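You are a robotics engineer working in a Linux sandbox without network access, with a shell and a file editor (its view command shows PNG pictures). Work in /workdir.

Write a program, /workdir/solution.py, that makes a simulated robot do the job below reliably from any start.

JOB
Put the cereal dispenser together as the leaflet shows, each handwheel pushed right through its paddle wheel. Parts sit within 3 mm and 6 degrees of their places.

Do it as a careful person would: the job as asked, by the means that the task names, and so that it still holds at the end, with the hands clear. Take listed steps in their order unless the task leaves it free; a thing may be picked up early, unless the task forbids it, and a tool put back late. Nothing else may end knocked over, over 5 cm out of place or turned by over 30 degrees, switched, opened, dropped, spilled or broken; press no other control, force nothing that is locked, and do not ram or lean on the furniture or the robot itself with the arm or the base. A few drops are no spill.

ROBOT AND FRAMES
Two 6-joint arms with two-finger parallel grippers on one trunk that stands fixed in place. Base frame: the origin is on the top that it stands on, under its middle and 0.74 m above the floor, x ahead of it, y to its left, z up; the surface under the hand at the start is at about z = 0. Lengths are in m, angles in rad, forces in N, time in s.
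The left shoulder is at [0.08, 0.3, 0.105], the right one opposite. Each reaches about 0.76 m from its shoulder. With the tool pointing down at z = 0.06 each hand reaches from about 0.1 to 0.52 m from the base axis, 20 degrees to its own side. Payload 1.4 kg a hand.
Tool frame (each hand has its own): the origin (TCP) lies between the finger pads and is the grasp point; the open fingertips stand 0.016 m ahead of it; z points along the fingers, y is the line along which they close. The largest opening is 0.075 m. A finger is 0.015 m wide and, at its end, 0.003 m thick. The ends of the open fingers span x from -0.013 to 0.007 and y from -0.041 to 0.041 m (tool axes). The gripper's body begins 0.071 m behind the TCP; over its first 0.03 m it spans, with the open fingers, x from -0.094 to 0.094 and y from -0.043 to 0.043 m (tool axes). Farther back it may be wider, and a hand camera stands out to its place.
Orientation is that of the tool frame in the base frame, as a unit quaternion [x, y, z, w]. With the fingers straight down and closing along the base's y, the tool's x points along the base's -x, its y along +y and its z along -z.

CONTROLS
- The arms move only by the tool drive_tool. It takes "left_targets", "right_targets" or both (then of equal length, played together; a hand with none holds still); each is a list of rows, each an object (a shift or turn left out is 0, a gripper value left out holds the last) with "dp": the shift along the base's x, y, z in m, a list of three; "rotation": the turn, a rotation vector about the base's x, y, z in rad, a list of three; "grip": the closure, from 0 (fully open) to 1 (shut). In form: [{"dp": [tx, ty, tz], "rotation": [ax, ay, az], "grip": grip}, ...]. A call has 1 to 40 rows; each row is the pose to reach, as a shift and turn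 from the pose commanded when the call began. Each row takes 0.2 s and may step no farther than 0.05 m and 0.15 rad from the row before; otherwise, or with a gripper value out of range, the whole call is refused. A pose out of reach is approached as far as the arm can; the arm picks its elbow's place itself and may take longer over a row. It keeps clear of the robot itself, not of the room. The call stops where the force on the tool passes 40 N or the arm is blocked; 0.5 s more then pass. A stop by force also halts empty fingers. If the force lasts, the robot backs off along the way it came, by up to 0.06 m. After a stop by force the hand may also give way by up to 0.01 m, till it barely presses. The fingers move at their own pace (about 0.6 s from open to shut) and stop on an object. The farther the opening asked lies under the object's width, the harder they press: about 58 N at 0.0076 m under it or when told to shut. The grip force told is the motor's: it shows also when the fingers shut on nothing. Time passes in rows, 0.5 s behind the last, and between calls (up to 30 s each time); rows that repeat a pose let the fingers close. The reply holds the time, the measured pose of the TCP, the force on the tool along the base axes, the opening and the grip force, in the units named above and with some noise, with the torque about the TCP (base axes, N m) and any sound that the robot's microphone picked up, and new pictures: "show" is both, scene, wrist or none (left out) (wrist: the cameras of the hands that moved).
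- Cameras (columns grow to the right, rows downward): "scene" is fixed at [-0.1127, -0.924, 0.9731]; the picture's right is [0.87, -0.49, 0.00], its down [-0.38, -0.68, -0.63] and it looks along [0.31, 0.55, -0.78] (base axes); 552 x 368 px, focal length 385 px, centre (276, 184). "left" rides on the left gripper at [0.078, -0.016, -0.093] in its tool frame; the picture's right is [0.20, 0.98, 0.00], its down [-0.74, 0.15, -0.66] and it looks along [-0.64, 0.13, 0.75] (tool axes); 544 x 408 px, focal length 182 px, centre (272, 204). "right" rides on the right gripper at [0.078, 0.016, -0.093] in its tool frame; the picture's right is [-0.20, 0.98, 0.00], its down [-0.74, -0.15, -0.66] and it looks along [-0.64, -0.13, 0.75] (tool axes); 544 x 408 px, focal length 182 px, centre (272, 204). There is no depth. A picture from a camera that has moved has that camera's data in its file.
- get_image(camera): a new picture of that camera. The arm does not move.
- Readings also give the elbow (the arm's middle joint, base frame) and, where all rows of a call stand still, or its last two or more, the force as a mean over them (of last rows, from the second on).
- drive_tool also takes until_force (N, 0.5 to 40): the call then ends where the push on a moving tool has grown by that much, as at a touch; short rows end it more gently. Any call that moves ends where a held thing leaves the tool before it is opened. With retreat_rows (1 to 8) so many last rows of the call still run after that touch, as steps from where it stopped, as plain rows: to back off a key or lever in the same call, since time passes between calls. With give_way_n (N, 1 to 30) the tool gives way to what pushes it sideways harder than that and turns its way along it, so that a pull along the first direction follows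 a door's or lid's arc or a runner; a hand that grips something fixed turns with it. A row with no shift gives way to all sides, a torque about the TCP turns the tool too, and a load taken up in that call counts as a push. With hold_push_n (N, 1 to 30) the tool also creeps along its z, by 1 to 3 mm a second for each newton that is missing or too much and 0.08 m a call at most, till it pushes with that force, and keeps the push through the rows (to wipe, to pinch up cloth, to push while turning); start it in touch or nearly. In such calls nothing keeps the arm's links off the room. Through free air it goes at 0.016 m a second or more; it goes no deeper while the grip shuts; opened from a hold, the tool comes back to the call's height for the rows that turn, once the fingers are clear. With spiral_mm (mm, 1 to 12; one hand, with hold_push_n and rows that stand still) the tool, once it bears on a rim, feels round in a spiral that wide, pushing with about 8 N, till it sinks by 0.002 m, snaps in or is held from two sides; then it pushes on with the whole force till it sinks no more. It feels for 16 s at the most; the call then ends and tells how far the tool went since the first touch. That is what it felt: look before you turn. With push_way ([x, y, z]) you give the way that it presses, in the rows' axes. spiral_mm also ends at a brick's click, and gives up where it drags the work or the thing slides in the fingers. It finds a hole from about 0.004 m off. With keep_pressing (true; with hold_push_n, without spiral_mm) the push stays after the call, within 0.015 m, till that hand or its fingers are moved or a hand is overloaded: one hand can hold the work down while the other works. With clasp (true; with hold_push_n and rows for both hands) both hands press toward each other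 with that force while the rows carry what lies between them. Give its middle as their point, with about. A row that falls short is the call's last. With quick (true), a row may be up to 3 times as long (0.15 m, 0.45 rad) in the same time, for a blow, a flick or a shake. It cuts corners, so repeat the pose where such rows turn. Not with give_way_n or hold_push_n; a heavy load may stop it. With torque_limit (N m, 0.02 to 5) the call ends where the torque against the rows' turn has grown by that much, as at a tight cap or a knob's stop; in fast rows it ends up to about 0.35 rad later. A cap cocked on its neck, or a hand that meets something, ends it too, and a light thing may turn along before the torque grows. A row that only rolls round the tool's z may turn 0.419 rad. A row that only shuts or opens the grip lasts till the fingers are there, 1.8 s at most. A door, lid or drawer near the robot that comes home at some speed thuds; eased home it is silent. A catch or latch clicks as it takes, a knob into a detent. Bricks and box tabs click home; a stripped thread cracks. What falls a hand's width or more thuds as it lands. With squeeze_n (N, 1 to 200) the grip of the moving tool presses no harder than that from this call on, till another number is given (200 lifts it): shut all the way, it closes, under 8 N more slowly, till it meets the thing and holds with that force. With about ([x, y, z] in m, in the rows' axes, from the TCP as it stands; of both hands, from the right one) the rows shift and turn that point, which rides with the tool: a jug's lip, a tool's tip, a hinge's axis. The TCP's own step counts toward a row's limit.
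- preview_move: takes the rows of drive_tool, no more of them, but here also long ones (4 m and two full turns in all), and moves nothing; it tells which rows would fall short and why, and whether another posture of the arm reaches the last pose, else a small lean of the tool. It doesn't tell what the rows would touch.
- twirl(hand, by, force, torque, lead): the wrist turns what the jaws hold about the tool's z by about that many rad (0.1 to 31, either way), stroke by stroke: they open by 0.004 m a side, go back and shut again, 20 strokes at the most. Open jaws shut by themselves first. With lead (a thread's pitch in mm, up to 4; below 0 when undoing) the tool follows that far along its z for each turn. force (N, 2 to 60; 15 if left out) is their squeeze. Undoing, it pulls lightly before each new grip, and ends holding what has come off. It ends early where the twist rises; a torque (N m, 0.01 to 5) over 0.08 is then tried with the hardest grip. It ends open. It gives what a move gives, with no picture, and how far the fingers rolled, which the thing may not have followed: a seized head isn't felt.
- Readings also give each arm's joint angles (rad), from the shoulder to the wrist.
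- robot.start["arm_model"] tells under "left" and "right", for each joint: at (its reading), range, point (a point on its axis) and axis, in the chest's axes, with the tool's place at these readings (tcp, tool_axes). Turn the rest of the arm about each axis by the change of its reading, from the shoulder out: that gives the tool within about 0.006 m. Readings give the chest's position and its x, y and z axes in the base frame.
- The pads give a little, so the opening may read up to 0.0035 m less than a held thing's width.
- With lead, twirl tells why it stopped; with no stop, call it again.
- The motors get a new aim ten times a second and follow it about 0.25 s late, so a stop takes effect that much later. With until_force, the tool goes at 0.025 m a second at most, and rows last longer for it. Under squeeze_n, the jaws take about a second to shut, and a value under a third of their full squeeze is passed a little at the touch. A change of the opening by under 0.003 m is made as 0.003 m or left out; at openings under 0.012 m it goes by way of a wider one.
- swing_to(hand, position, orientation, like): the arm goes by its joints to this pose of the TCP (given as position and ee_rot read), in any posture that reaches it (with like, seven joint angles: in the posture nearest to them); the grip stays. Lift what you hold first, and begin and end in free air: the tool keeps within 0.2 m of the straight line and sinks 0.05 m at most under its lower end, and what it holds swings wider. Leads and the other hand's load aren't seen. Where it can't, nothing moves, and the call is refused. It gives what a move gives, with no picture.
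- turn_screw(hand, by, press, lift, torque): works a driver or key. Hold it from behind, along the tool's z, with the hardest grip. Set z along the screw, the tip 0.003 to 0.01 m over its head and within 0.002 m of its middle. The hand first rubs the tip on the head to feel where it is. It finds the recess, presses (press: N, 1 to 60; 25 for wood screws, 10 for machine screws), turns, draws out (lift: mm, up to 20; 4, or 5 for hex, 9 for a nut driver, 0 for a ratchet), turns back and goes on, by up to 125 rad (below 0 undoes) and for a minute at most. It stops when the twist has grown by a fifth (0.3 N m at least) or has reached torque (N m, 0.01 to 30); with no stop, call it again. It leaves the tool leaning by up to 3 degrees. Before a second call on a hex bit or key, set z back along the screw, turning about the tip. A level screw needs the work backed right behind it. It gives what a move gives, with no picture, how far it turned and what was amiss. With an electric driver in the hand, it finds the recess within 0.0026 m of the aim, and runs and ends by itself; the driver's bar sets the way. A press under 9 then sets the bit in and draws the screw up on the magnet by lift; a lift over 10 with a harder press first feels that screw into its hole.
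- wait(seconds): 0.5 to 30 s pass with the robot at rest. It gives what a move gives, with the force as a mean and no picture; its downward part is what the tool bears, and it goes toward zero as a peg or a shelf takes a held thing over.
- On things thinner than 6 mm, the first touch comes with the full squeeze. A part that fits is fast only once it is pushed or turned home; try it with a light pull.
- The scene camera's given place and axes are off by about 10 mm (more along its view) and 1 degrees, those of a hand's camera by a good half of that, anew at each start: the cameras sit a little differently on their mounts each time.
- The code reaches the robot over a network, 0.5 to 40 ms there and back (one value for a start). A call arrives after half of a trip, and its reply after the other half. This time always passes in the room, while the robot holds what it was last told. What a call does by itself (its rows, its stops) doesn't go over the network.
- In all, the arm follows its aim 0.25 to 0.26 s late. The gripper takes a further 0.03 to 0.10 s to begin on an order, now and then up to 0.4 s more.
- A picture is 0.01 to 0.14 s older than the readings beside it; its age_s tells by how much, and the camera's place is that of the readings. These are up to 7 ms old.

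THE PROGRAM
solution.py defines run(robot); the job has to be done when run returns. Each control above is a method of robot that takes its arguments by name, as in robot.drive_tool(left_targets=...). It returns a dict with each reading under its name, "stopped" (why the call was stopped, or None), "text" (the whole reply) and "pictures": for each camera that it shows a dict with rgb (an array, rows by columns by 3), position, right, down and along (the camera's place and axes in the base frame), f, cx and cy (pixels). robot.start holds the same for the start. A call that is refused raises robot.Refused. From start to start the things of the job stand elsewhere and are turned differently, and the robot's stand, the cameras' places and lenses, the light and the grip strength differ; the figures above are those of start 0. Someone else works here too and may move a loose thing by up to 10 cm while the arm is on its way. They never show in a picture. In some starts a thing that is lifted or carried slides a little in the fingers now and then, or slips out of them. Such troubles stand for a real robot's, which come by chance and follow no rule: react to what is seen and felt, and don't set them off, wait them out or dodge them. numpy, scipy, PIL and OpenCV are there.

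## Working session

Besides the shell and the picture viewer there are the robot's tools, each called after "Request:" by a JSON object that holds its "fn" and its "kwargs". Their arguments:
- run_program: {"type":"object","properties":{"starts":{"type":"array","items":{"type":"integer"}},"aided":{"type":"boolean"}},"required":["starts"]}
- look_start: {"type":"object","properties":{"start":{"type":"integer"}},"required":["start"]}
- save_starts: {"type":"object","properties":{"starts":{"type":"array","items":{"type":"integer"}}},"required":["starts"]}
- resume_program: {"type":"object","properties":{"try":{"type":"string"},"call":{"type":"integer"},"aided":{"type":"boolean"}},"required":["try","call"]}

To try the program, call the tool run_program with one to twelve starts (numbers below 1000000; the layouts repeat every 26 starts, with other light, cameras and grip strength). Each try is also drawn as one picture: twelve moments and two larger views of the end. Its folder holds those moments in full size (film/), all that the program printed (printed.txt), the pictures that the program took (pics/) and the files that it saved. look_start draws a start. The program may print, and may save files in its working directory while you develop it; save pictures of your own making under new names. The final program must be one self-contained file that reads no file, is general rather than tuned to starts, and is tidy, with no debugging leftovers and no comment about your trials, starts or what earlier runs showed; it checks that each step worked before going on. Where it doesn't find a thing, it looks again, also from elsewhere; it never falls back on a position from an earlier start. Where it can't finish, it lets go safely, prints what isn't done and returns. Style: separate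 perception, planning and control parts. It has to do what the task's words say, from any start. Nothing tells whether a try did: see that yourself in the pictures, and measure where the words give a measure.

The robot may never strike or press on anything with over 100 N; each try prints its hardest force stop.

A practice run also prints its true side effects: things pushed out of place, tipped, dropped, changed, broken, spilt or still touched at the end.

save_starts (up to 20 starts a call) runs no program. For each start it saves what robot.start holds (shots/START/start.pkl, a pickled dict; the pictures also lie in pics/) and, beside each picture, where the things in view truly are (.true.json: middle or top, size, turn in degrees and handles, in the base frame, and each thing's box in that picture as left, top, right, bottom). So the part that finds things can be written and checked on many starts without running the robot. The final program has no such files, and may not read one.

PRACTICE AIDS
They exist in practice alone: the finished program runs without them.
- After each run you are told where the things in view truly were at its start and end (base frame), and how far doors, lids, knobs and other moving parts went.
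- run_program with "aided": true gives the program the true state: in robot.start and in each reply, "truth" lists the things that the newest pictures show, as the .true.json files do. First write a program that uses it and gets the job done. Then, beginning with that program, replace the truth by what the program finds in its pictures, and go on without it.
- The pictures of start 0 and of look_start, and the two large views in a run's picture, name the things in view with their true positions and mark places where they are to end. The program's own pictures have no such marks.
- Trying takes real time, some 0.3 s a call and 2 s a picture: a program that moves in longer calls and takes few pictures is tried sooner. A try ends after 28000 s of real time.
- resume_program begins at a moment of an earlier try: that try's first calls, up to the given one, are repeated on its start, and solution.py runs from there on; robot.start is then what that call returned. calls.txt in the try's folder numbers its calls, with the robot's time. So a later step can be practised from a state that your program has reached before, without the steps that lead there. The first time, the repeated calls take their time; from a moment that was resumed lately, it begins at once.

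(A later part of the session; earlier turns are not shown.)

```bash
cd /workdir; cat src/g_sight.py
```

```text
# ======================================================================================
# Perception: following and finding the parts in a picture
# ======================================================================================

TABLE_LOW, TABLE_HIGH = np.array([-0.06, -0.92]), np.array([0.6, 0.41])
LEAFLET_X, LEAFLET_Y = 0.47, -0.25
FIT_FLOOR, FINGER_FLOOR = spread(0.2, 0.12), spread(0.5, 1.0)
STRAYS = {"held": [spread((3, 0.4, 3), (0.7, 5, 0.7)), spread((7, 1, 7), (2.5, 14, 2.5))],
          "lying": [spread((3, 3, 0.3), (0.3, 0.3, 3)), spread((10, 10, 0.3), (0.3, 0.3, 10))],
          "seated": [spread(2, 3), spread(6, 8)]}
ENOUGH_SUPPORT = {"haze": 0.3, "steel": 0.33}


def open_table(spots):
    """Whether places on the table are clear of the robot's trunk and of where the leaflet stands."""
    behind = (spots[..., 0] > LEAFLET_X) & (spots[..., 1] > LEAFLET_Y)
    return np.all((spots > TABLE_LOW) & (spots < TABLE_HIGH), -1) & (norm(spots) > 0.07) & ~behind


def convincing(fit, strictness=1.0):
    enough = ENOUGH_SUPPORT.get(fit.shape.colour, 0.33) * strictness
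    return fit.size >= 14 and fit.support >= enough and not fit.unproven.any()


class Sight:
    """One picture, from the scene camera or a hand's."""

    def __init__(self, world, name, picture):
        self.world, self.name, self.view, self.camera = world, name, View(picture), world.cameras[name]
        self.tool = world.tools.get(name)
        self.fits = {}

    def seen(self, pose):
        return inverse(self.camera.pose()) @ pose

    def calibrate_mount(self):
        """Learns from the fingers' outline how the camera sits on its gripper; it is least sure along its view."""
        believed, fingers = self.camera.local, finger_shape(self.name, self.tool.opening)
        held = [Screen(part.kind.shape, self.seen(part.pose())) for part in self.world.known() if part.parent is self.tool]
        deviation = np.sqrt(np.diag(self.world.belief.covariance)[self.camera.slots][2])
        tries = []
        for depth in (0, -1.8, 1.8) if deviation > 3 * MM else (0,):
            self.camera.local = believed @ frame(depth * deviation * UP)
            twists = self.tool.twists() - adjoint(self.camera.local) @ self.camera.twists()
            doubt = self.world.belief.doubt(twists, FINGER_FLOOR)
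            tries.append((Fit(self.view, fingers, inverse(self.camera.local), doubt, held), self.camera.local, twists))
        fit, local, twists = max(tries, key=lambda entry: entry[0].evidence)
        self.camera.local = local if convincing(fit, 1.3) else believed
        if convincing(fit, 1.3):
            self.world.belief.learn(twists, fit, FINGER_FLOOR)
        return fit

    def mask_robot(self, cell=4):
        view, balls = self.view, []
        for hand, tool in self.world.tools.items():
            centres, radii = arm_balls(hand, tool.joints(), tool.opening)
            balls += list(np.c_[centres, radii + 9 * MM][-len(LINK_RADII) if hand == self.name else 0:])
            balls += [np.r_[arm_chain(hand, tool.joints())[0][1], 0.075], np.r_[arm_root(hand) - 0.06 * UP, 0.055]]
        centres, radii = carry(self.seen(at()), np.array(balls)[:, :3]), np.array(balls)[:, 3]
        rays = unit(view.rays(np.mgrid[0:view.size[0]:cell, 0:view.size[1]:cell].T + cell / 2)).astype(np.float32)
        along = rays @ centres.T.astype(np.float32)
        touched = (along > 0) & (along ** 2 > norm(centres) ** 2 - radii ** 2) & (norm(centres) > 1.05 * radii)
        depths = np.where(touched, along * rays[..., 2:], 9.0).min(-1).astype(np.float32)
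        depths = cv2.resize(depths, view.size, interpolation=cv2.INTER_NEAREST)
        if self.tool:
            gripper = np.zeros(depths.shape, np.uint8)
            view.paint(gripper, carry(inverse(self.camera.local), finger_shape(self.name, self.tool.opening).triangles), 1)
            depths[cv2.dilate(gripper, np.ones((3, 3), np.uint8)) > 0] = 0
        view.cover_with(depths)

    def in_view(self, part):
        """Roughly how many pixels across the part looks, or 0 if it is out of the picture."""
        middle = carry(self.seen(part.pose()), part.kind.middle)
        slack = np.arcsin(min(part.kind.radius / norm(middle), 1))
        inside = np.all(np.arctan2(np.abs(middle[:2]), middle[2]) < np.arctan(self.view.size / 2 / self.view.f) + slack)
        return 2 * self.view.f * slack * inside

    def screens(self, part):
        mine = carry(self.seen(part.pose()), part.kind.middle)
        found = []
        for other in self.world.known():
            pose = self.seen(other.pose())
            middle = carry(pose, other.kind.middle)
            gap = norm(unit(middle) - unit(mine)) - other.kind.radius / norm(middle) - part.kind.radius / norm(mine)
            if other is not part and gap < 0.1 and not (part.kind.shape.clear and other.kind is part.kind and other.parent is None):
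                found.append(Screen(other.kind.shape, pose))
        return found

    def errors(self, part):
        """The twist of a part against the camera for each of the belief's errors."""
        return part.twists() - adjoint(inverse(self.seen(part.pose()))) @ self.camera.twists()

    def fit(self, part, stray=np.zeros(6), aligned=False):
        doubt = self.world.belief.doubt(self.errors(part), FIT_FLOOR) + part.looseness(stray)
        fit = Fit(self.view, part.kind.shape, self.seen(part.pose()), doubt, self.screens(part), aligned)
        fit.unproven &= not part.seated()
        return fit

    def learn(self, part, fit):
        self.world.belief.learn(self.errors(part), fit, FIT_FLOOR)
        self.fits[part] = fit
        part.credit += fit.evidence
        if self.tool:
            part.misses, part.sightings = 0, part.sightings + 1
        if part.name == "chute" and not part.seated():
            self.check_holes(part)

    def check_holes(self, chute):
        """A chute looks alike from all four sides but for the holes in two walls, which break their even shading."""
        pose = self.seen(chute.pose())
        screens = [Screen(chute.kind.shape, pose)] + self.screens(chute)
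        x, z = np.mgrid[-14:15:2, -10:11:2].reshape(2, -1)
        core, smooth = np.hypot(x, z) < 5, np.c_[x ** 0, x, z, x * x, x * z, z * z]
        for k, turn in enumerate(turns(rot_z, 4)):
            for face, rough, weight in ((29.1, 0.06, 1.0), (25.8, 0.13, 0.4)):
                spots = carry(pose @ turn, np.c_[x, np.full(len(x), face), HOLE_Z + z] * MM)
                shown, pixels = self.view.shows(spots), self.view.pixels(spots)
                for screen in screens:
                    shown[shown] = ~screen.hides(spots[shown])
                sharpness = np.linalg.svd(np.linalg.lstsq(smooth[:, :3], pixels, rcond=None)[0][1:])[1][1]
                if shown[core].all() and shown.mean() > 0.7 and sharpness > 0.22:
                    shades = self.view.sample(self.view.logs, pixels)
                    uneven = norm(shades - smooth @ np.linalg.lstsq(smooth[shown], shades[shown], rcond=None)[0])[core]
                    vote = 2 * ramp(np.log(np.sqrt(np.mean(uneven ** 2)) / rough + 1e-6), -0.6, 0.6) - 1
                    chute.holes_seen += (-1) ** k * vote * weight * min(sharpness / 0.6, 1)
        if chute.holes_seen < 0:
            chute.turn_axes(ACROSS)
            chute.holes_seen *= -1

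    def strays(self, part, fit):
        """Ways in which a part may have moved: its pose against its parent, the doubt of that, and how unlikely it is."""
        here, (near, far) = part.local, STRAYS["held" if part.held() else "seated" if part.parent else "lying"]
        found = [(here, near, 1), (here, far, 2)]
        if part.held():
            down = unit(-part.parent.pose()[2, :3] * [1, 0, 1])
            found += [(shifted(here, down * slide * MM), 0.4 * near, 1) for slide in (4, 8)]
        if part.held() and not convincing(fit):
            found += [(turned(rot_y(angle * DEG)) @ here, far, 3) for angle in (-50, -25, 25, 50)]
        if fit.support > 0.2:
            slides = [here @ frame(axis * slide * MM) for axis in np.eye(3)[fit.unproven] for slide in range(-96, 97, 12)]
            fixed = 1 if part.held() else 2
            found += [(pose, near, 2) for pose in slides if abs(pose[fixed, 3] - here[fixed, 3]) < 0.3 * apart(pose, here)]
        return found

    def track_stray(self, part, fit):
        """Takes the part to have moved if that suits the picture clearly better, along the unproven axes if there are any."""
        merit = (lambda tried: tried.proofs[fit.unproven].min()) if fit.unproven.any() else lambda tried: tried.evidence
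        best, least = (part.local, np.zeros(6)), max(merit(fit), 0)
        for part.local, stray, unlikely in self.strays(part, fit):
            moved = self.fit(part, stray)
            same_size = min(fit.size / max(moved.size, 1), 1) if convincing(fit, 1.15) else 1
            weighed = (same_size * merit(moved) - 1 - 2 * unlikely) / (1 + 0.12 * unlikely)
            if convincing(moved, 1.15) and moved.size > 30 and weighed > least:
                best, least = (part.local, stray), weighed
        part.local = best[0]
        part.loosen(best[1])
        return self.fit(part) if best[1].any() else fit

    def follow(self, part, watched):
        """Corrects the belief by where the part shows. A watched one, or a loose one that fits badly, may have moved."""
        fit = self.fit(part)
        plain, poor = fit.size > 40 and fit.contour.share_seen > 0.45, not convincing(fit, 1.15)
        if (watched and (poor or not part.kind.shape.clear)) if part.seated() else (watched or plain and poor):
            fit = self.track_stray(part, fit)
        if convincing(fit):
            self.learn(part, fit)
        elif plain:
            part.misses += 1
            part.credit -= 0.2 * fit.size
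        return fit

    def unexplained(self, colour, part):
        """The pixels of this colour that belong to neither the robot nor another known part."""
        taken = (self.view.cover < 0.25).astype(np.uint8)
        for other in self.world.known():
            if other is not part and other in self.fits and (other.kind is part.kind or not other.kind.shape.clear):
                self.view.paint(taken, carry(self.seen(other.pose()), other.kind.shape.triangles), 1)
        taken = cv2.dilate(taken, np.ones((5, 5), np.uint8))
        return (self.view.colours[colour] > 0.5) & (taken == 0) & (self.view.cover > 8)

    def on_table(self, pixels, height):
        pose = self.camera.pose()
        rays = self.view.rays(pixels) @ pose[:3, :3].T
        return pose[:3, 3] + rays * ((height - pose[2, 3]) / np.minimum(rays[..., 2:], -1e-3))

    def seeds(self, part, colour, height):
        """Places at that height over the table where a patch of the colour shows."""
        mask = self.unexplained(colour, part)
        spots = self.on_table(np.c_[columns, rows], height)[:, :2]
        mask[rows, columns] = open_table(spots)
        scale = lambda spot: self.view.f / carry(self.seen(at()), spot)[..., 2].clip(0.05)
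        if colour == "haze":
            grid = np.mgrid[0.08:0.57:0.045, -0.8:0.35:0.045, height:1:9].reshape(3, -1).T
            grid = grid[self.view.shows(carry(self.seen(at()), grid)) & (scale(grid) > 270) & open_table(grid[:, :2])]
            pixels = self.view.pixels(carry(self.seen(at()), grid))
            if not len(grid):
                return []
            filled = self.view.sample(cv2.blur(mask.astype(np.float32), (21, 21)), pixels)
            return [grid[k] for k in np.argsort(-filled)[:24] if filled[k] > 0.25]
        _, _, stats, centres = cv2.connectedComponentsWithStats(mask.astype(np.uint8))
        spots = self.on_table(centres[1:], height)
        areas = stats[1:, cv2.CC_STAT_AREA] / scale(spots) ** 2
        fitting = (areas > 1e-4) & (areas < 6 * part.kind.radius ** 2) & (stats[1:, cv2.CC_STAT_AREA] > 15)
        return [spots[k] for k in np.argsort(-areas) if fitting[k]][:6]

    def guesses(self, part, lies):
        """Poses in which the part might lie by the patches of its colour, the likeliest first."""
        kind, ranked = part.kind, []
        step = np.clip(0.012 / kind.radius, 6 * DEG, 20 * DEG)
        for lie in lies:
            for colour, mark in kind.marks:
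                mark = carry(lie, mark)
                for seed in self.seeds(part, colour, mark[2]):
                    distance = carry(self.seen(at()), seed)[2]
                    shifts = shift_grid(np.clip(self.view.f * min(0.5 * kind.radius, 0.03) / distance, 5, 40), 9)
                    best = (0.0, None)
                    for yaw in kind.headings(lie, step):
                        pose = frame(seed - rot_z(yaw) @ mark, rot_z(yaw)) @ lie
                        contour = Contour(self.view, kind.shape, self.seen(pose), [], 50)
                        if contour.share_seen > 0.3 and len(contour.points) > 10:
                            scores = contour.likeness(shifts) / np.sqrt(contour.length.sum())
                            if scores.max() > best[0]:
                                pixel = self.view.pixels(carry(self.seen(at()), seed)) + shifts[scores.argmax()]
                                best = (scores.max(), shifted(pose, self.on_table(pixel, mark[2]) - seed))
                    if best[1] is not None:
                        ranked.append(best)
        return [pose for _, pose in sorted(ranked, key=lambda guess: -guess[0])]

    def find(self, part, lies):
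        """Looks all over the picture for a part that is not where it was believed to be."""
        best, before = None, (part.parent, part.local, part.known, part.misses, self.world.belief.covariance.copy())
        others = [other for other in self.world.known() if other is not part and not other.held() and not other.misses]
        for guess in self.guesses(part, lies)[:2 + len(lies)]:
            part.lay(guess, 8, 6)
            mistaken = not self.tool and any(kind is part.kind and apart(pose, guess) < 0.04 for kind, pose in self.world.bare_spots)
            if not mistaken and not any(part.overlaps(other) or other.overlaps(part) for other in others):
                fit = self.fit(part, aligned=True)
                likely = convincing(fit, 1.2) and fit.contour.share_seen > 0.3
                if likely and open_table((self.camera.pose() @ fit.pose)[:2, 3]) and (best is None or fit.evidence > best[0].evidence):
                    best = (fit, guess)
        part.parent, part.local, part.known, part.misses, self.world.belief.covariance = before
        if best:
            part.lay(best[1], 100, 30)
            part.sightings = part.credit = part.holes_seen = 0
            self.learn(part, best[0])
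        return best is not None


class Eyes:
    """Takes pictures and keeps the belief about the parts up to date."""

    def __init__(self, robot, world):
        self.robot, self.world, self.views = robot, world, {}

    def would_show(self, hand, tool, parts):
        """How much of each of these parts' edges a hand's camera would see from a tool pose."""
        mount = self.world.cameras[hand].local
        poses = {part: inverse(mount) @ (part.local if part.parent is self.world.tools[hand] else inverse(tool) @ part.pose())
                 for part in self.world.known() if part.parent or part in parts}
        screens = {part: Screen(part.kind.shape, pose) for part, pose in poses.items()}
        return np.array([Contour(self.views[hand], part.kind.shape, poses[part],
                                 [screens[other] for other in screens if other is not part], 40).length.sum() for part in parts])

    def look(self, camera, watched=()):
        return self.study(camera, self.robot.get_image(camera=camera)["pictures"][camera], watched)

    def study(self, camera, picture, watched=()):
        sight = Sight(self.world, camera, picture)
        if sight.tool:
            sight.calibrate_mount()
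        sight.mask_robot()
        self.views[camera] = sight.view
        faint = lambda part: part.kind.shape.colour in ENOUGH_SUPPORT
        for part in sorted(self.world.known(), key=lambda part: (part in watched, faint(part), -sight.in_view(part))):
            if sight.in_view(part) > 15 and (sight.tool or not part.kind.shape.clear):
                sight.follow(part, part in watched)
        absent = set()
        for part in sorted(self.world.parts, key=lambda part: (faint(part), not part.known)):
            if any(other.parent is part for other in sight.fits):
                part.misses = 0
            astray = part.known and part.misses and part.parent is None and part not in sight.fits
            if (astray or not part.known) and (sight.tool or not part.kind.shape.clear):
                if part.kind in absent or not sight.find(part, part.kind.lies if part.fallen else part.kind.lies[:1]):
                    absent.add(part.kind)
                    if part.known and part.misses > 1 and sight.tool:
                        self.world.forget(part)
        self.world.drop_doubles()
        return sight
```

```bash
cd /workdir; cat src/k_plan.py
```

```text
# ======================================================================================
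# Planning: how to hold a part
# ======================================================================================

LEAST_GAP, LEAST_ROOM, LIFT = 5 * MM, 0.06, 0.025 * UP


class Place:
    """A pose for a part, with the way along which it comes out and the parts that it sits on or in."""

    def __init__(self, pose, way=LIFT, supports=()):
        self.pose, self.way, self.supports = pose, way, tuple(supports)


class Hold:
    """A way for a hand to hold a part at a place. The empty hand comes and goes by the shift back."""

    def __init__(self, hand, grasp, place, tool, back, cost):
        self.hand, self.grasp, self.place, self.tool, self.back, self.cost = hand, grasp, place, tool, back, cost


def reaches(world, hand, kind, place, grasps, taking):
    """The tool poses of each grasp's variants at a place (or a stack of them), and how awkward each is."""
    slants = kind.slants if taking and not place.supports else np.zeros(1)
    tips = at(z=14) @ turned(rot_x(slants)) @ at(z=-14)
    variants = kind.symmetries[:, None] @ np.array([g.pose for g in grasps])[:, None, None] @ tips
    tools = place.pose[..., None, None, None, :, :] @ variants
    q, lifted = (joints_for(hand, pose) for pose in (tools, shifted(tools, place.way)))
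    spare = np.minimum(world.tools[hand].spare(q), world.tools[hand].spare(lifted))
    costs = (np.array([g.cost for g in grasps])[:, None, None] + np.abs(slants) / (8 * DEG)
             + 2 * ramp(spare, 0.25, LEAST_ROOM) ** 2 + 0.6 * (q[..., 4] - np.pi / 2) ** 2 + 0.05 * q[..., 5] ** 2)
    for failed, gravity in world.setbacks:
        unlike = (apart(tools, failed.tool) / 0.03) ** 2 + (angle_between(tools, failed.tool) / (20 * DEG)) ** 2
        costs += (failed.hand == hand) * gravity * np.exp(-unlike)
    costs[(spare < LEAST_ROOM * min(grasps[0].margins, world.caution)) | (tools[..., 2, 2] > -0.2)] = np.inf
    return tools.reshape(tools.shape[:-4] + (-1, 4, 4)), costs.reshape(costs.shape[:-2] + (-1,))


def holds(world, hand, part, place, room, grasps, taking):
    """The best hold for each of the grasps that the hand can use at a place. The room has the part there."""
    found = {}
    if not grasps:
        return found
    tools, costs = reaches(world, hand, part.kind, place, grasps, taking)
    openings = np.array([g.opening if taking else g.release() for g in grasps])
    top = carry(place.pose, part.kind.skin)[:, 2].max()
    for opening in set(openings):
        which, variant = np.nonzero(np.isfinite(costs) & (openings == opening)[:, None])
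        if not len(which):
            continue
        tool, body = tools[which, variant], Body(world.tools[hand], room, opening)
        rise = np.maximum(top - carry(tool, [[0, 0, 0.016]])[:, :, 2], 0) + 0.012
        backs = [rise * UP, rise * tool[:, :3, 2] / np.minimum(tool[:, 2:3, 2], -0.5)]
        if part.kind.tipped(place.pose):
            backs.append(0 * rise + 0.04 * place.pose[:3, 2] + 0.015 * UP)
        for back in backs:
            q = joints_for(hand, np.stack([shifted(tool, shift) for shift in (0, back / 2, back, place.way / 2, place.way)]))
            gap = body.clearance(q.reshape(-1, 6), (part,) + place.supports).reshape(5, -1).min(0)
            spare = body.spare(q[2])
            total = costs[which, variant] + 3 * ramp(gap, 0.012, LEAST_GAP) ** 2 + ramp(spare, 0.15, 0.03)
            for k in np.flatnonzero((gap > LEAST_GAP * min(grasps[0].margins, world.caution)) & (spare > 0.03)):
                grasp = grasps[which[k]]
                if grasp not in found or total[k] < found[grasp].cost:
                    found[grasp] = Hold(hand, grasp, place, tool[k], back[k], total[k])
    return found


# ======================================================================================
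# Planning: the leaflet's steps, and what to move next
# ======================================================================================

GENTLY, FIRMLY = ((2.2, 2.5), (3.2, 2.5), (4.2, 2.5)), ((2, 5), (3.5, 8), (5, 11))


class Seat:
    """Where a part belongs on its support. It comes in against the way, engaging over the last depth of it.

    Till it is snug, the hand feels round in spirals, each with a radius and an aim beyond the seat; a part that has
    none is set between rails. The hand lets go if no more than the slack is left. All is in millimetres.
    """

    def __init__(self, part, support, local, way, depth, feels=GENTLY, snug=3.0, slack=4.0):
        self.part, self.support, self.local = part, support, local
        self.way, self.depth, self.feels, self.snug, self.slack = (np.array(size) * MM for size in (way, depth, feels, snug, slack))
        self.shallow, self.attempts, self.suspect, self.sound = depth < 10, 0, False, False
        self.play = spread((1, 1, 0.4), (0.4, 15 if "wheel" in part.name else 0.4, 0.07 / part.kind.radius))

    def taken(self):
        return self.support is None or self.part.parent is self.support.part

    def pose(self, site=None):
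        """The pose as the parts under it stand now, or with the stand at another site."""
        if self.support is None:
            return self.part.pose() if site is None else site
        real = site is None and self.support.taken()
        return (self.support.part.pose() if real else self.support.pose(site)) @ self.local

    def direction(self):
        return self.pose()[:3, :3] @ unit(self.way)

    def pose_at(self, gap):
        return shifted(self.pose(), gap * self.direction())

    def stages(self):
        """Gaps to reach in turn, past the rim and home, each with the shortfalls that count as snug and as enough."""
        past_rim = (self.depth - 4 * MM, 1.2 * MM, 3 * MM) if self.shallow else (self.depth - 7 * MM, 2.8 * MM, 3.5 * MM)
        return past_rim, (0.0, self.snug, self.slack)

    def next_aim(self):
        """Where to try next, across the way: in the middle at first and now and then, else to one side after another."""
        self.attempts += 1
        across = np.linalg.svd(self.direction()[None])[2][1:]
        return (self.attempts % 4 != 1) * 2.4 * MM * rot_z(2.3 * self.attempts)[:2, 0] @ across

    def off_centre(self):
        """How far the play of the parts under it has shifted the seat sideways."""
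        return (self.pose() - self.pose(self.place().supports[-1].pose()))[:3, 3] * [1, 1, 0]

    def misfit(self, gap):
        """How far the part's leading end is off its pose at that gap: across the way at most, and along it."""
        skin, along = self.part.kind.skin, self.direction()
        heights = skin @ unit(self.way)
        leading = skin[heights < heights.min() + 8 * MM]
        errors = carry(self.part.pose(), leading) - carry(self.pose_at(gap), leading)
        return norm(errors - np.outer(errors @ along, along)).max(), (np.mean(errors @ along) + np.max(errors @ along)) / 2

    def fault(self):
        """How far the part sits off its seat, as a share of what can be told from a fit; a wheel may have any spin."""
        error = offset(self.local, self.part.local)
        error[4] *= "wheel" not in self.part.name
        error[:2] *= 0.6 if self.part.kind.shape.clear or self.support.part.kind.shape.clear else 1
        perched = self.misfit(0.0)[1] / (0.5 * self.depth) if self.shallow else 0.0
        return max(norm(error[:3]) / (3 * MM), norm(error[3:]) / (6 * DEG), perched)

    def place(self, site=None):
        pose, supports, seat = self.pose(site), [], self.support
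        while seat:
            supports, seat = supports + [seat.part], seat.support
        return Place(pose, pose[:3, :3] @ self.way, supports)


def leaflet_seats(world):
    """The seats in the leaflet's order; the stand's x runs from its orange label to its green one."""
    def twins(name):
        return sorted(world.named(name), key=lambda part: carry(inverse(stand.part.pose()), part.middle())[0])

    def coloured(name):
        return world.named("orange " + name) + world.named("green " + name)

    stand = Seat(world.named("stand")[0], None, at(), (0, 0, 0), 0)
    tray = Seat(world.named("tray")[0], stand, at(z=16), (0, 0, 20), 5, (), slack=2.7)
    bridge = Seat(world.named("bridge")[0], stand, at(z=116), (0, 0, 29), 20)
    chutes = [Seat(part, bridge, at(x, 0, -10), (0, 0, 25), 16) for part, x in zip(twins("chute"), (-WINDOW_X, WINDOW_X))]
    paddles = [Seat(part, chute, at(z=51), (0, 0, 42), 22) for part, chute in zip(twins("paddle wheel"), chutes)]
    wheels = [Seat(part, chute, at(0, -10.3, HOLE_Z), (0, -70, 0), 61, FIRMLY, 0.5)
              for part, chute in zip(coloured("handwheel"), chutes)]
    hoppers = [Seat(part, chute, at(z=60), (0, 0, 17), 6, GENTLY, 2.5, 3) for part, chute in zip(twins("hopper"), chutes)]
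    lids = [Seat(part, hopper, at(z=123), (0, 0, 16), 7, GENTLY, 2.5, 3) for part, hopper in zip(coloured("lid"), hoppers)]
    return [tray, bridge] + chutes + paddles + wheels + hoppers + lids


class Move:
    """Taking a part and putting it on its seat or, with none, on the table, where the onward hold takes it again."""

    def __init__(self, part, take, put, seat=None, onward=None):
        self.part, self.take, self.put, self.seat, self.onward = part, take, put, seat, onward
        self.cost = take.cost + put.cost


PARKED = {"left": posture("left", 65 * DEG, np.array(0.25), np.array(0.23), 25 * DEG),
          "right": posture("right", -95 * DEG, np.array(0.3), np.array(0.23), 25 * DEG)}
SITES = frame(np.mgrid[0.28:0.345:0.015, -0.34:-0.11:0.02, 0:1].reshape(3, -1, 1).transpose(1, 2, 0),
              rot_z(np.array([-98, -90, -82]) * DEG)).reshape(-1, 4, 4)
LOOKOUTS = np.array([  # distance from the shoulder's axis, height, pitch
    (140, 180, 15), (200, 200, 20), (280, 190, 10), (360, 190, 10), (250, 300, 40), (350, 300, 35), (280, 380, 60)]) * [MM, MM, DEG]
TABLE_SPOTS = np.mgrid[0.1:0.45:0.02, -0.8:0.38:0.02, 0:1].reshape(3, -1, 1).transpose(1, 2, 0)
UNREACHABLE, MOST_MOVES, SPACING = 12.0, 4, 0.016


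def other(hand):
    return "left" if hand == "right" else "right"


class Planner:
    def __init__(self, world):
        self.world, self.seats = world, leaflet_seats(world)
        self.stand = self.seats[0].support.part
        self.site = self.reviewed = None

    def open_seats(self):
        return [seat for seat in self.seats if not seat.taken()]

    def room(self, layout, hand, idle=None):
        idle = PARKED[other(hand)] if idle is None else idle
        return Room(layout, self.world.rests + arm_boxes(other(hand), idle))

    def holds(self, part, place, layout, taking, grasps=None):
        """For each hand, the best hold for each grasp."""
        return {hand: holds(self.world, hand, part, place, self.room({**layout, part: place.pose}, hand),
                            list(part.kind.grasps if grasps is None else grasps[hand]), taking) for hand in SIDES}

    def source(self, part, layout):
        """Where a part is. One that hangs in its seat has to come out by the seat's way, and the stand is not lifted."""
        if part is self.stand:
            return Place(layout[part], 0 * UP)
        for seat in self.seats:
            place = seat.place()
            if seat.part.kind is part.kind and seat.support.taken() and apart(place.pose, layout[part]) < seat.depth + 0.02:
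                return Place(layout[part], place.way, place.supports)
        return Place(layout[part])

    def present_hold(self, part):
        """How a part is held now, in the form in which holds are planned."""
        grasp = Grasp(inverse(part.local), part.grasp.width, part.grasp.opening, margins=0.4)
        hold = Hold(part.parent.hand, grasp, Place(part.pose()), part.parent.pose(), 0 * UP, 0.0)
        return {hold.hand: {grasp: hold}, other(hold.hand): {}}

    def as_held(self, move):
        """The hold at the end of a move, now that the part is in the fingers, or None if it is not possible."""
        place = move.seat.place() if move.seat else move.put.place
        puts = self.holds(move.part, place, self.world.layout(), False, self.present_hold(move.part))
        return next(iter(puts[move.put.hand].values()), None)

    def direct(self, part, goal, layout, seat=None):
        if part.held():
            takes = self.present_hold(part)
            puts = self.holds(part, goal, layout, False, takes)
            return [Move(part, takes[hand][grasp], put, seat) for hand in SIDES for grasp, put in puts[hand].items()]
        puts = self.holds(part, goal, layout, False)
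        takes = self.holds(part, self.source(part, layout), layout, True, puts)
        moves = [Move(part, take, puts[hand][grasp], seat) for hand in SIDES for grasp, take in takes[hand].items()]
        return sorted(moves, key=lambda move: move.cost)

    def layout_before(self, seat, layout, site=None):
        """How things will stand when it is this seat's turn."""
        earlier = self.seats[:self.seats.index(seat)]
        moved = {} if site is None else {self.stand: site}
        return {**layout, **moved, **{s.part: s.pose(site) for s in earlier if site is not None or not s.taken()}}

    def spots(self, part, layout, keep_free):
        """Poses in which the part can lie on the table, and a cost for how near they are to other things.

        Parts that are left out of the layout could be cleared away, at a cost.
        """
        kind = part.kind
        lies = kind.lies[:1] + [kind.nearest_lie(part.pose())] * int(kind.tipped(part.pose()))
        step = (10 if kind.radius > 0.1 else 22.5) * DEG
        poses = np.concatenate([frame(TABLE_SPOTS, rot_z(kind.headings(lie, step))).reshape(-1, 4, 4) @ lie for lie in lies])
        fixed = [box for hand in SIDES for box in arm_boxes(hand, PARKED[hand])]
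        room = Room({p: pose for p, pose in layout.items() if p is not part}, self.world.rests + fixed + keep_free)
        gaps = room.floor_gaps(carry(poses, kind.skin)).min(1)
        poses, costs = poses[gaps > SPACING], 2.5 * ramp(gaps[gaps > SPACING], 0.06, SPACING) ** 2
        for p, pose in self.world.layout().items():
            if p not in layout and p is not part:
                costs += 2 * (Room({p: pose}, []).floor_gaps(carry(poses, kind.skin)).min(1) < SPACING + 0.01)
        return poses, costs

    def keep_free(self, part):
        """The table around the stand, where no part is to be set down; tall ones keep farther off."""
        margin = 45 if part.kind.middle[2] > 0.05 else 5
        here, site = self.stand.pose(), self.seats[0].support.pose(self.site)
        return [(here @ at(z=10), (145, 67, 10)), (site @ at(0, -margin, 10), (140 + margin, 62 + 2 * margin, 10))]

    def rough_costs(self, part, poses, partners, taking):
        """The least cost at each pose, by reach alone, of a hold together with its partner at the other end."""
        best = np.full(len(poses), np.inf)
        for hand, paired in partners.items():
            grasps = sorted(paired, key=lambda grasp: paired[grasp].cost)[:10]
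            near = np.flatnonzero(norm((poses[:, :3, 3] - arm_root(hand))[:, :2]) < 0.62)
            for rows in np.array_split(near, len(near) // 200 + 1) if grasps and len(near) else []:
                costs = reaches(self.world, hand, part.kind, Place(poses[rows]), grasps, taking)[1].min(-1)
                best[rows] = np.minimum(best[rows], (costs + [paired[g].cost for g in grasps]).min(-1))
        return best

    def set_aside(self, seat, layout, keep_free=()):
        """Moves that lay a part on the table where it can be taken to its seat from, the best first."""
        part = seat.part
        if part.times_moved >= MOST_MOVES and not part.held():
            return []
        source = Place(part.pose()) if part.held() else self.source(part, layout)
        takes = self.present_hold(part) if part.held() else self.holds(part, source, layout, True)
        later = self.layout_before(seat, layout, self.site)
        finals = self.holds(part, seat.place(self.site), later, False)
        poses, costs = self.spots(part, layout, self.keep_free(part) + list(keep_free))
        costs += 2 * apart(poses, source.pose) + 2 * apart(poses, seat.pose(self.site))
        costs[(apart(poses, source.pose) < 0.03) & (angle_between(poses, source.pose) < 15 * DEG) & (not part.held())] = np.inf
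        totals = costs + self.rough_costs(part, poses, takes, False)
        totals[np.isfinite(totals)] += self.rough_costs(part, poses[np.isfinite(totals)], finals, True)
        moves = []
        for _ in range(120):
            k = np.argmin(totals) if len(totals) else None
            if k is None or totals[k] > min([move.cost + 0.3 for move in moves], default=1e9):
                break
            totals[(apart(poses, poses[k]) < 0.03) & (angle_between(poses, poses[k]) < 12 * DEG)] += 0.5
            totals[k], spot = np.inf, Place(poses[k])
            again = self.holds(part, spot, later, True, finals)
            onward = min((Move(part, hold, finals[hand][grasp]) for hand in SIDES for grasp, hold in again[hand].items()),
                         key=lambda move: move.cost, default=None)
            for hand, puts in self.holds(part, spot, layout, False, takes).items() if onward else []:
                for grasp, put in puts.items():
                    moves.append(Move(part, takes[hand][grasp], put, onward=onward.take))
                    moves[-1].cost += onward.cost + costs[k]
        return sorted(moves, key=lambda move: move.cost)

    def lay_down(self, part):
        """Moves that only get a held part safely onto the table."""
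        layout, takes = self.world.layout(), self.present_hold(part)
        poses, costs = self.spots(part, layout, [])
        costs += 3 * apart(poses, part.pose()) + self.rough_costs(part, poses, takes, False)
        for pose in poses[np.argsort(costs)[:40]]:
            for hand, puts in self.holds(part, Place(pose), layout, False, takes).items():
                yield from (Move(part, takes[hand][grasp], put) for grasp, put in puts.items())

    def site_cost(self, site, takers, bound=np.inf):
        """How awkward the rest of the job is with the stand at this site; a part may have to change hands first."""
        total = 0.0
        for seat in self.open_seats()[::-1]:
            if total < bound:
                found = self.holds(seat.part, seat.place(site), self.layout_before(seat, {}, site), False)
                total += min([hold.cost + 6 * max(hold.cost - 1.2, 0) + 2.5 * (hand not in takers[seat])
                              for hand in SIDES for hold in found[hand].values()] + [UNREACHABLE])
        return total

    def in_the_way(self, site, layout):
        """The seats whose parts lie where the stand would pass on its way to the site."""
        sweep = Room({}, [(blend(self.stand.pose(), site, share) @ at(z=10), (140, 62, 10)) for share in (0.3, 0.65, 1.0)])
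        return [seat for seat in self.open_seats() if seat.part in layout
                and sweep.gaps(carry(layout[seat.part], seat.part.kind.skin) * [1, 1, 0]).min() < 0.012]

    def choose_site(self, layout):
        """Where the stand should be for the hands to work on it with ease, or None if it may as well stay."""
        here = self.stand.pose()
        takers = {seat: [hand for hand, found in self.holds(seat.part, Place(seat.part.pose()), {}, True).items() if found]
                  for seat in self.open_seats()}
        least, best = self.site_cost(here, takers) - 2.5, None
        sites = SITES[Room({}, self.world.rests).floor_gaps(carry(SITES, self.stand.kind.skin)).min(1) > 0.012]
        efforts = [20 * apart(site, here) + 6 * angle_between(site, here) + 2 * len(self.in_the_way(site, layout)) for site in sites]
        for k in np.argsort(efforts)[:60]:
            cost = efforts[k] + self.site_cost(sites[k], takers, least - efforts[k] - 1)
            if cost < least - 1:
                least, best = cost + 0.7, sites[k]
        return best

    def shift_stand(self, layout):
        """Moves that bring the stand to a handy site, or clear its way there."""
        here = self.stand.pose()
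        if self.stand.times_moved >= MOST_MOVES:
            self.site = None
        elif self.reviewed is None or apart(here, self.reviewed) > 0.015 or angle_between(here, self.reviewed) > 5 * DEG:
            self.reviewed, self.site = here, self.choose_site(layout)
        if self.site is not None:
            blockers, slide = self.in_the_way(self.site, layout), Place(self.site, 0 * UP)
            for seat in blockers:
                yield from self.set_aside(seat, layout)[:3]
            if blockers:
                yield from self.make_way(self.set_aside(blockers[0], self.bare(blockers[0].part)))
            else:
                yield from self.direct(self.stand, slide, layout)[:4]
                yield from self.make_way(self.direct(self.stand, slide, self.bare(self.stand)))
        self.site = None

    def bare(self, part):
        """The layout without the loose parts but this one."""
        loose = [seat.part for seat in self.open_seats() if seat.part is not part]
        return {p: pose for p, pose in self.world.layout().items() if p not in loose}

    def hinders(self, other, move):
        """Whether a loose part keeps a move from being made."""
        layout = {**self.bare(move.part), other: other.pose()}
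        gap = Room({other: other.pose()}, []).floor_gaps(carry(move.put.place.pose, move.part.kind.skin)).min()
        return (move.onward and gap < SPACING + 0.002) or not all(
            holds(self.world, hold.hand, move.part, hold.place, self.room({**layout, move.part: hold.place.pose}, hold.hand),
                  [hold.grasp], hold is not move.put) for hold in (move.take, move.put, move.onward) if hold)

    def make_way(self, wanted):
        """Moves that clear away what hinders one of the wanted moves, the one that is least hindered first."""
        layout = self.world.layout()
        hindered = [([seat for seat in self.open_seats() if seat.part in layout and seat.part is not move.part
                      and self.hinders(seat.part, move)], move) for move in wanted[:10]]
        for seats, move in sorted(hindered, key=lambda entry: len(entry[0]) + 9 * (not entry[0]))[:3]:
            half = np.abs(move.part.kind.skin).max(0) / MM + 60
            for seat in seats:
                yield from self.set_aside(seat, layout, [(hold.place.pose, half) for hold in (move.take, move.put)])[:2]

    def will_be_blocked(self, seat, layout):
        """Whether the growing dispenser would keep the hands from a part that is needed later."""
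        later = self.layout_before(seat, layout)
        if self.direct(seat.part, seat.place(), later):
            return False
        takes = self.holds(seat.part, self.source(seat.part, layout), later, True)
        return min([hold.cost for hand in SIDES for hold in takes[hand].values()], default=UNREACHABLE) > 3.5

    def moves(self):
        """What could be moved next, the best first."""
        layout, seats = self.world.layout(), self.open_seats()
        first = seats[0]
        for seat in seats:
            if seat.part.held():
                if seat is first and self.stand.known:
                    yield from (move for move in self.direct(seat.part, seat.place(), layout, seat) if move.put.cost < 5)
                yield from self.set_aside(seat, layout)[:8]
                yield from self.lay_down(seat.part)
                return
        if not (first.part.known and self.stand.known):
            return
        yield from self.shift_stand(layout)
        for seat in seats[1:]:
            if seat.part.known and self.will_be_blocked(seat, layout):
                yield from self.set_aside(seat, layout)[:3]
        direct = self.direct(first.part, first.place(), layout, first)
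        yield from (move for move in direct if move.cost < 6)
        yield from sorted(self.set_aside(first, layout) + direct, key=lambda move: move.cost + 2 * (move.seat is None))[:8]
        bare = self.bare(first.part)
        yield from self.make_way(self.direct(first.part, first.place(), bare, first))
        yield from self.make_way(self.set_aside(first, bare))

    def has_routes(self, move):
        part, tool, layout = move.part, self.world.tools[move.put.hand], self.world.layout()
        joints = lambda hold, shift: joints_for(tool.hand, shifted(hold.tool, shift))
        empty = Body(tool, self.room(layout, tool.hand), move.take.grasp.opening)
        laden = Body(tool, self.room({p: pose for p, pose in layout.items() if p is not part}, tool.hand), move.take.grasp.width,
                     carry(inverse(move.take.tool) @ move.take.place.pose, part.kind.skin))
        lifted = tool.joints() if part.held() else joints(move.take, move.take.place.way)
        return ((part is self.stand or Route(laden, lifted, joints(move.put, move.put.place.way)).find() is not None)
                and (part.held() or Route(empty, PARKED[tool.hand], joints(move.take, move.take.back)).find() is not None))

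    def next_move(self):
        """The best move that the arms find their way for; with none at the usual margins, narrower ones are tried."""
        for self.world.caution in (1.0, 0.45):
            for move in filter(self.has_routes, islice(self.moves(), 40)):
                return move
        return None


def showing(world, hand, poses, points):
    """How well, from 0 to 1, each of some points shows to a hand's camera past the open fingers, from each tool pose."""
    mount, balls = world.cameras[hand].local, gripper_balls(hand, WIDEST)[:FINGER_COUNT + 11]
    seen, centres = carry(inverse(poses @ mount), points), carry(inverse(mount), balls[:, :3])
    hidden = np.any(unit(seen) @ unit(centres).T > np.cos((balls[:, 3] + 6 * MM) / norm(centres)), -1)
    return ramp(unit(seen)[..., 2], 0.6, 0.85) * np.minimum(0.25 / norm(seen), 1) * ~hidden


def lookouts(world, points, weights, visited):
    """Hands and tool poses from which to look at weighted points, the best first; what has been looked at counts less."""
    ranked = []
    for hand, pose in visited:
        weights = weights * (1 - 0.8 * showing(world, hand, pose, points))
    for hand, tool in world.tools.items():
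        body = Body(tool, Room(world.layout(), arm_boxes(other(hand), PARKED[other(hand)])), WIDEST)
        q = np.concatenate([posture(hand, azimuth * DEG, *LOOKOUTS.T) for azimuth in range(-110, 111, 15)])
        q = np.concatenate([q + [0, 0, 0, 0, lean, roll] for lean, roll in ((0, 0), (0, -1.2), (0, 1.2), (-0.5, 0), (0.5, 0))])
        poses = tool_pose(hand, q[(tool.spare(q) > 0.1) & (body.clearance(q) > 0.03)])
        merits = showing(world, hand, poses, points) ** 2 @ weights
        for earlier_hand, earlier in visited:
            merits *= ramp(apart(poses @ world.cameras[hand].local, earlier @ world.cameras[earlier_hand].local), -0.02, 0.2)
        ranked += [(merit, hand, pose) for merit, pose in zip(merits, poses)]
    return sorted(ranked, key=lambda entry: -entry[0])
```

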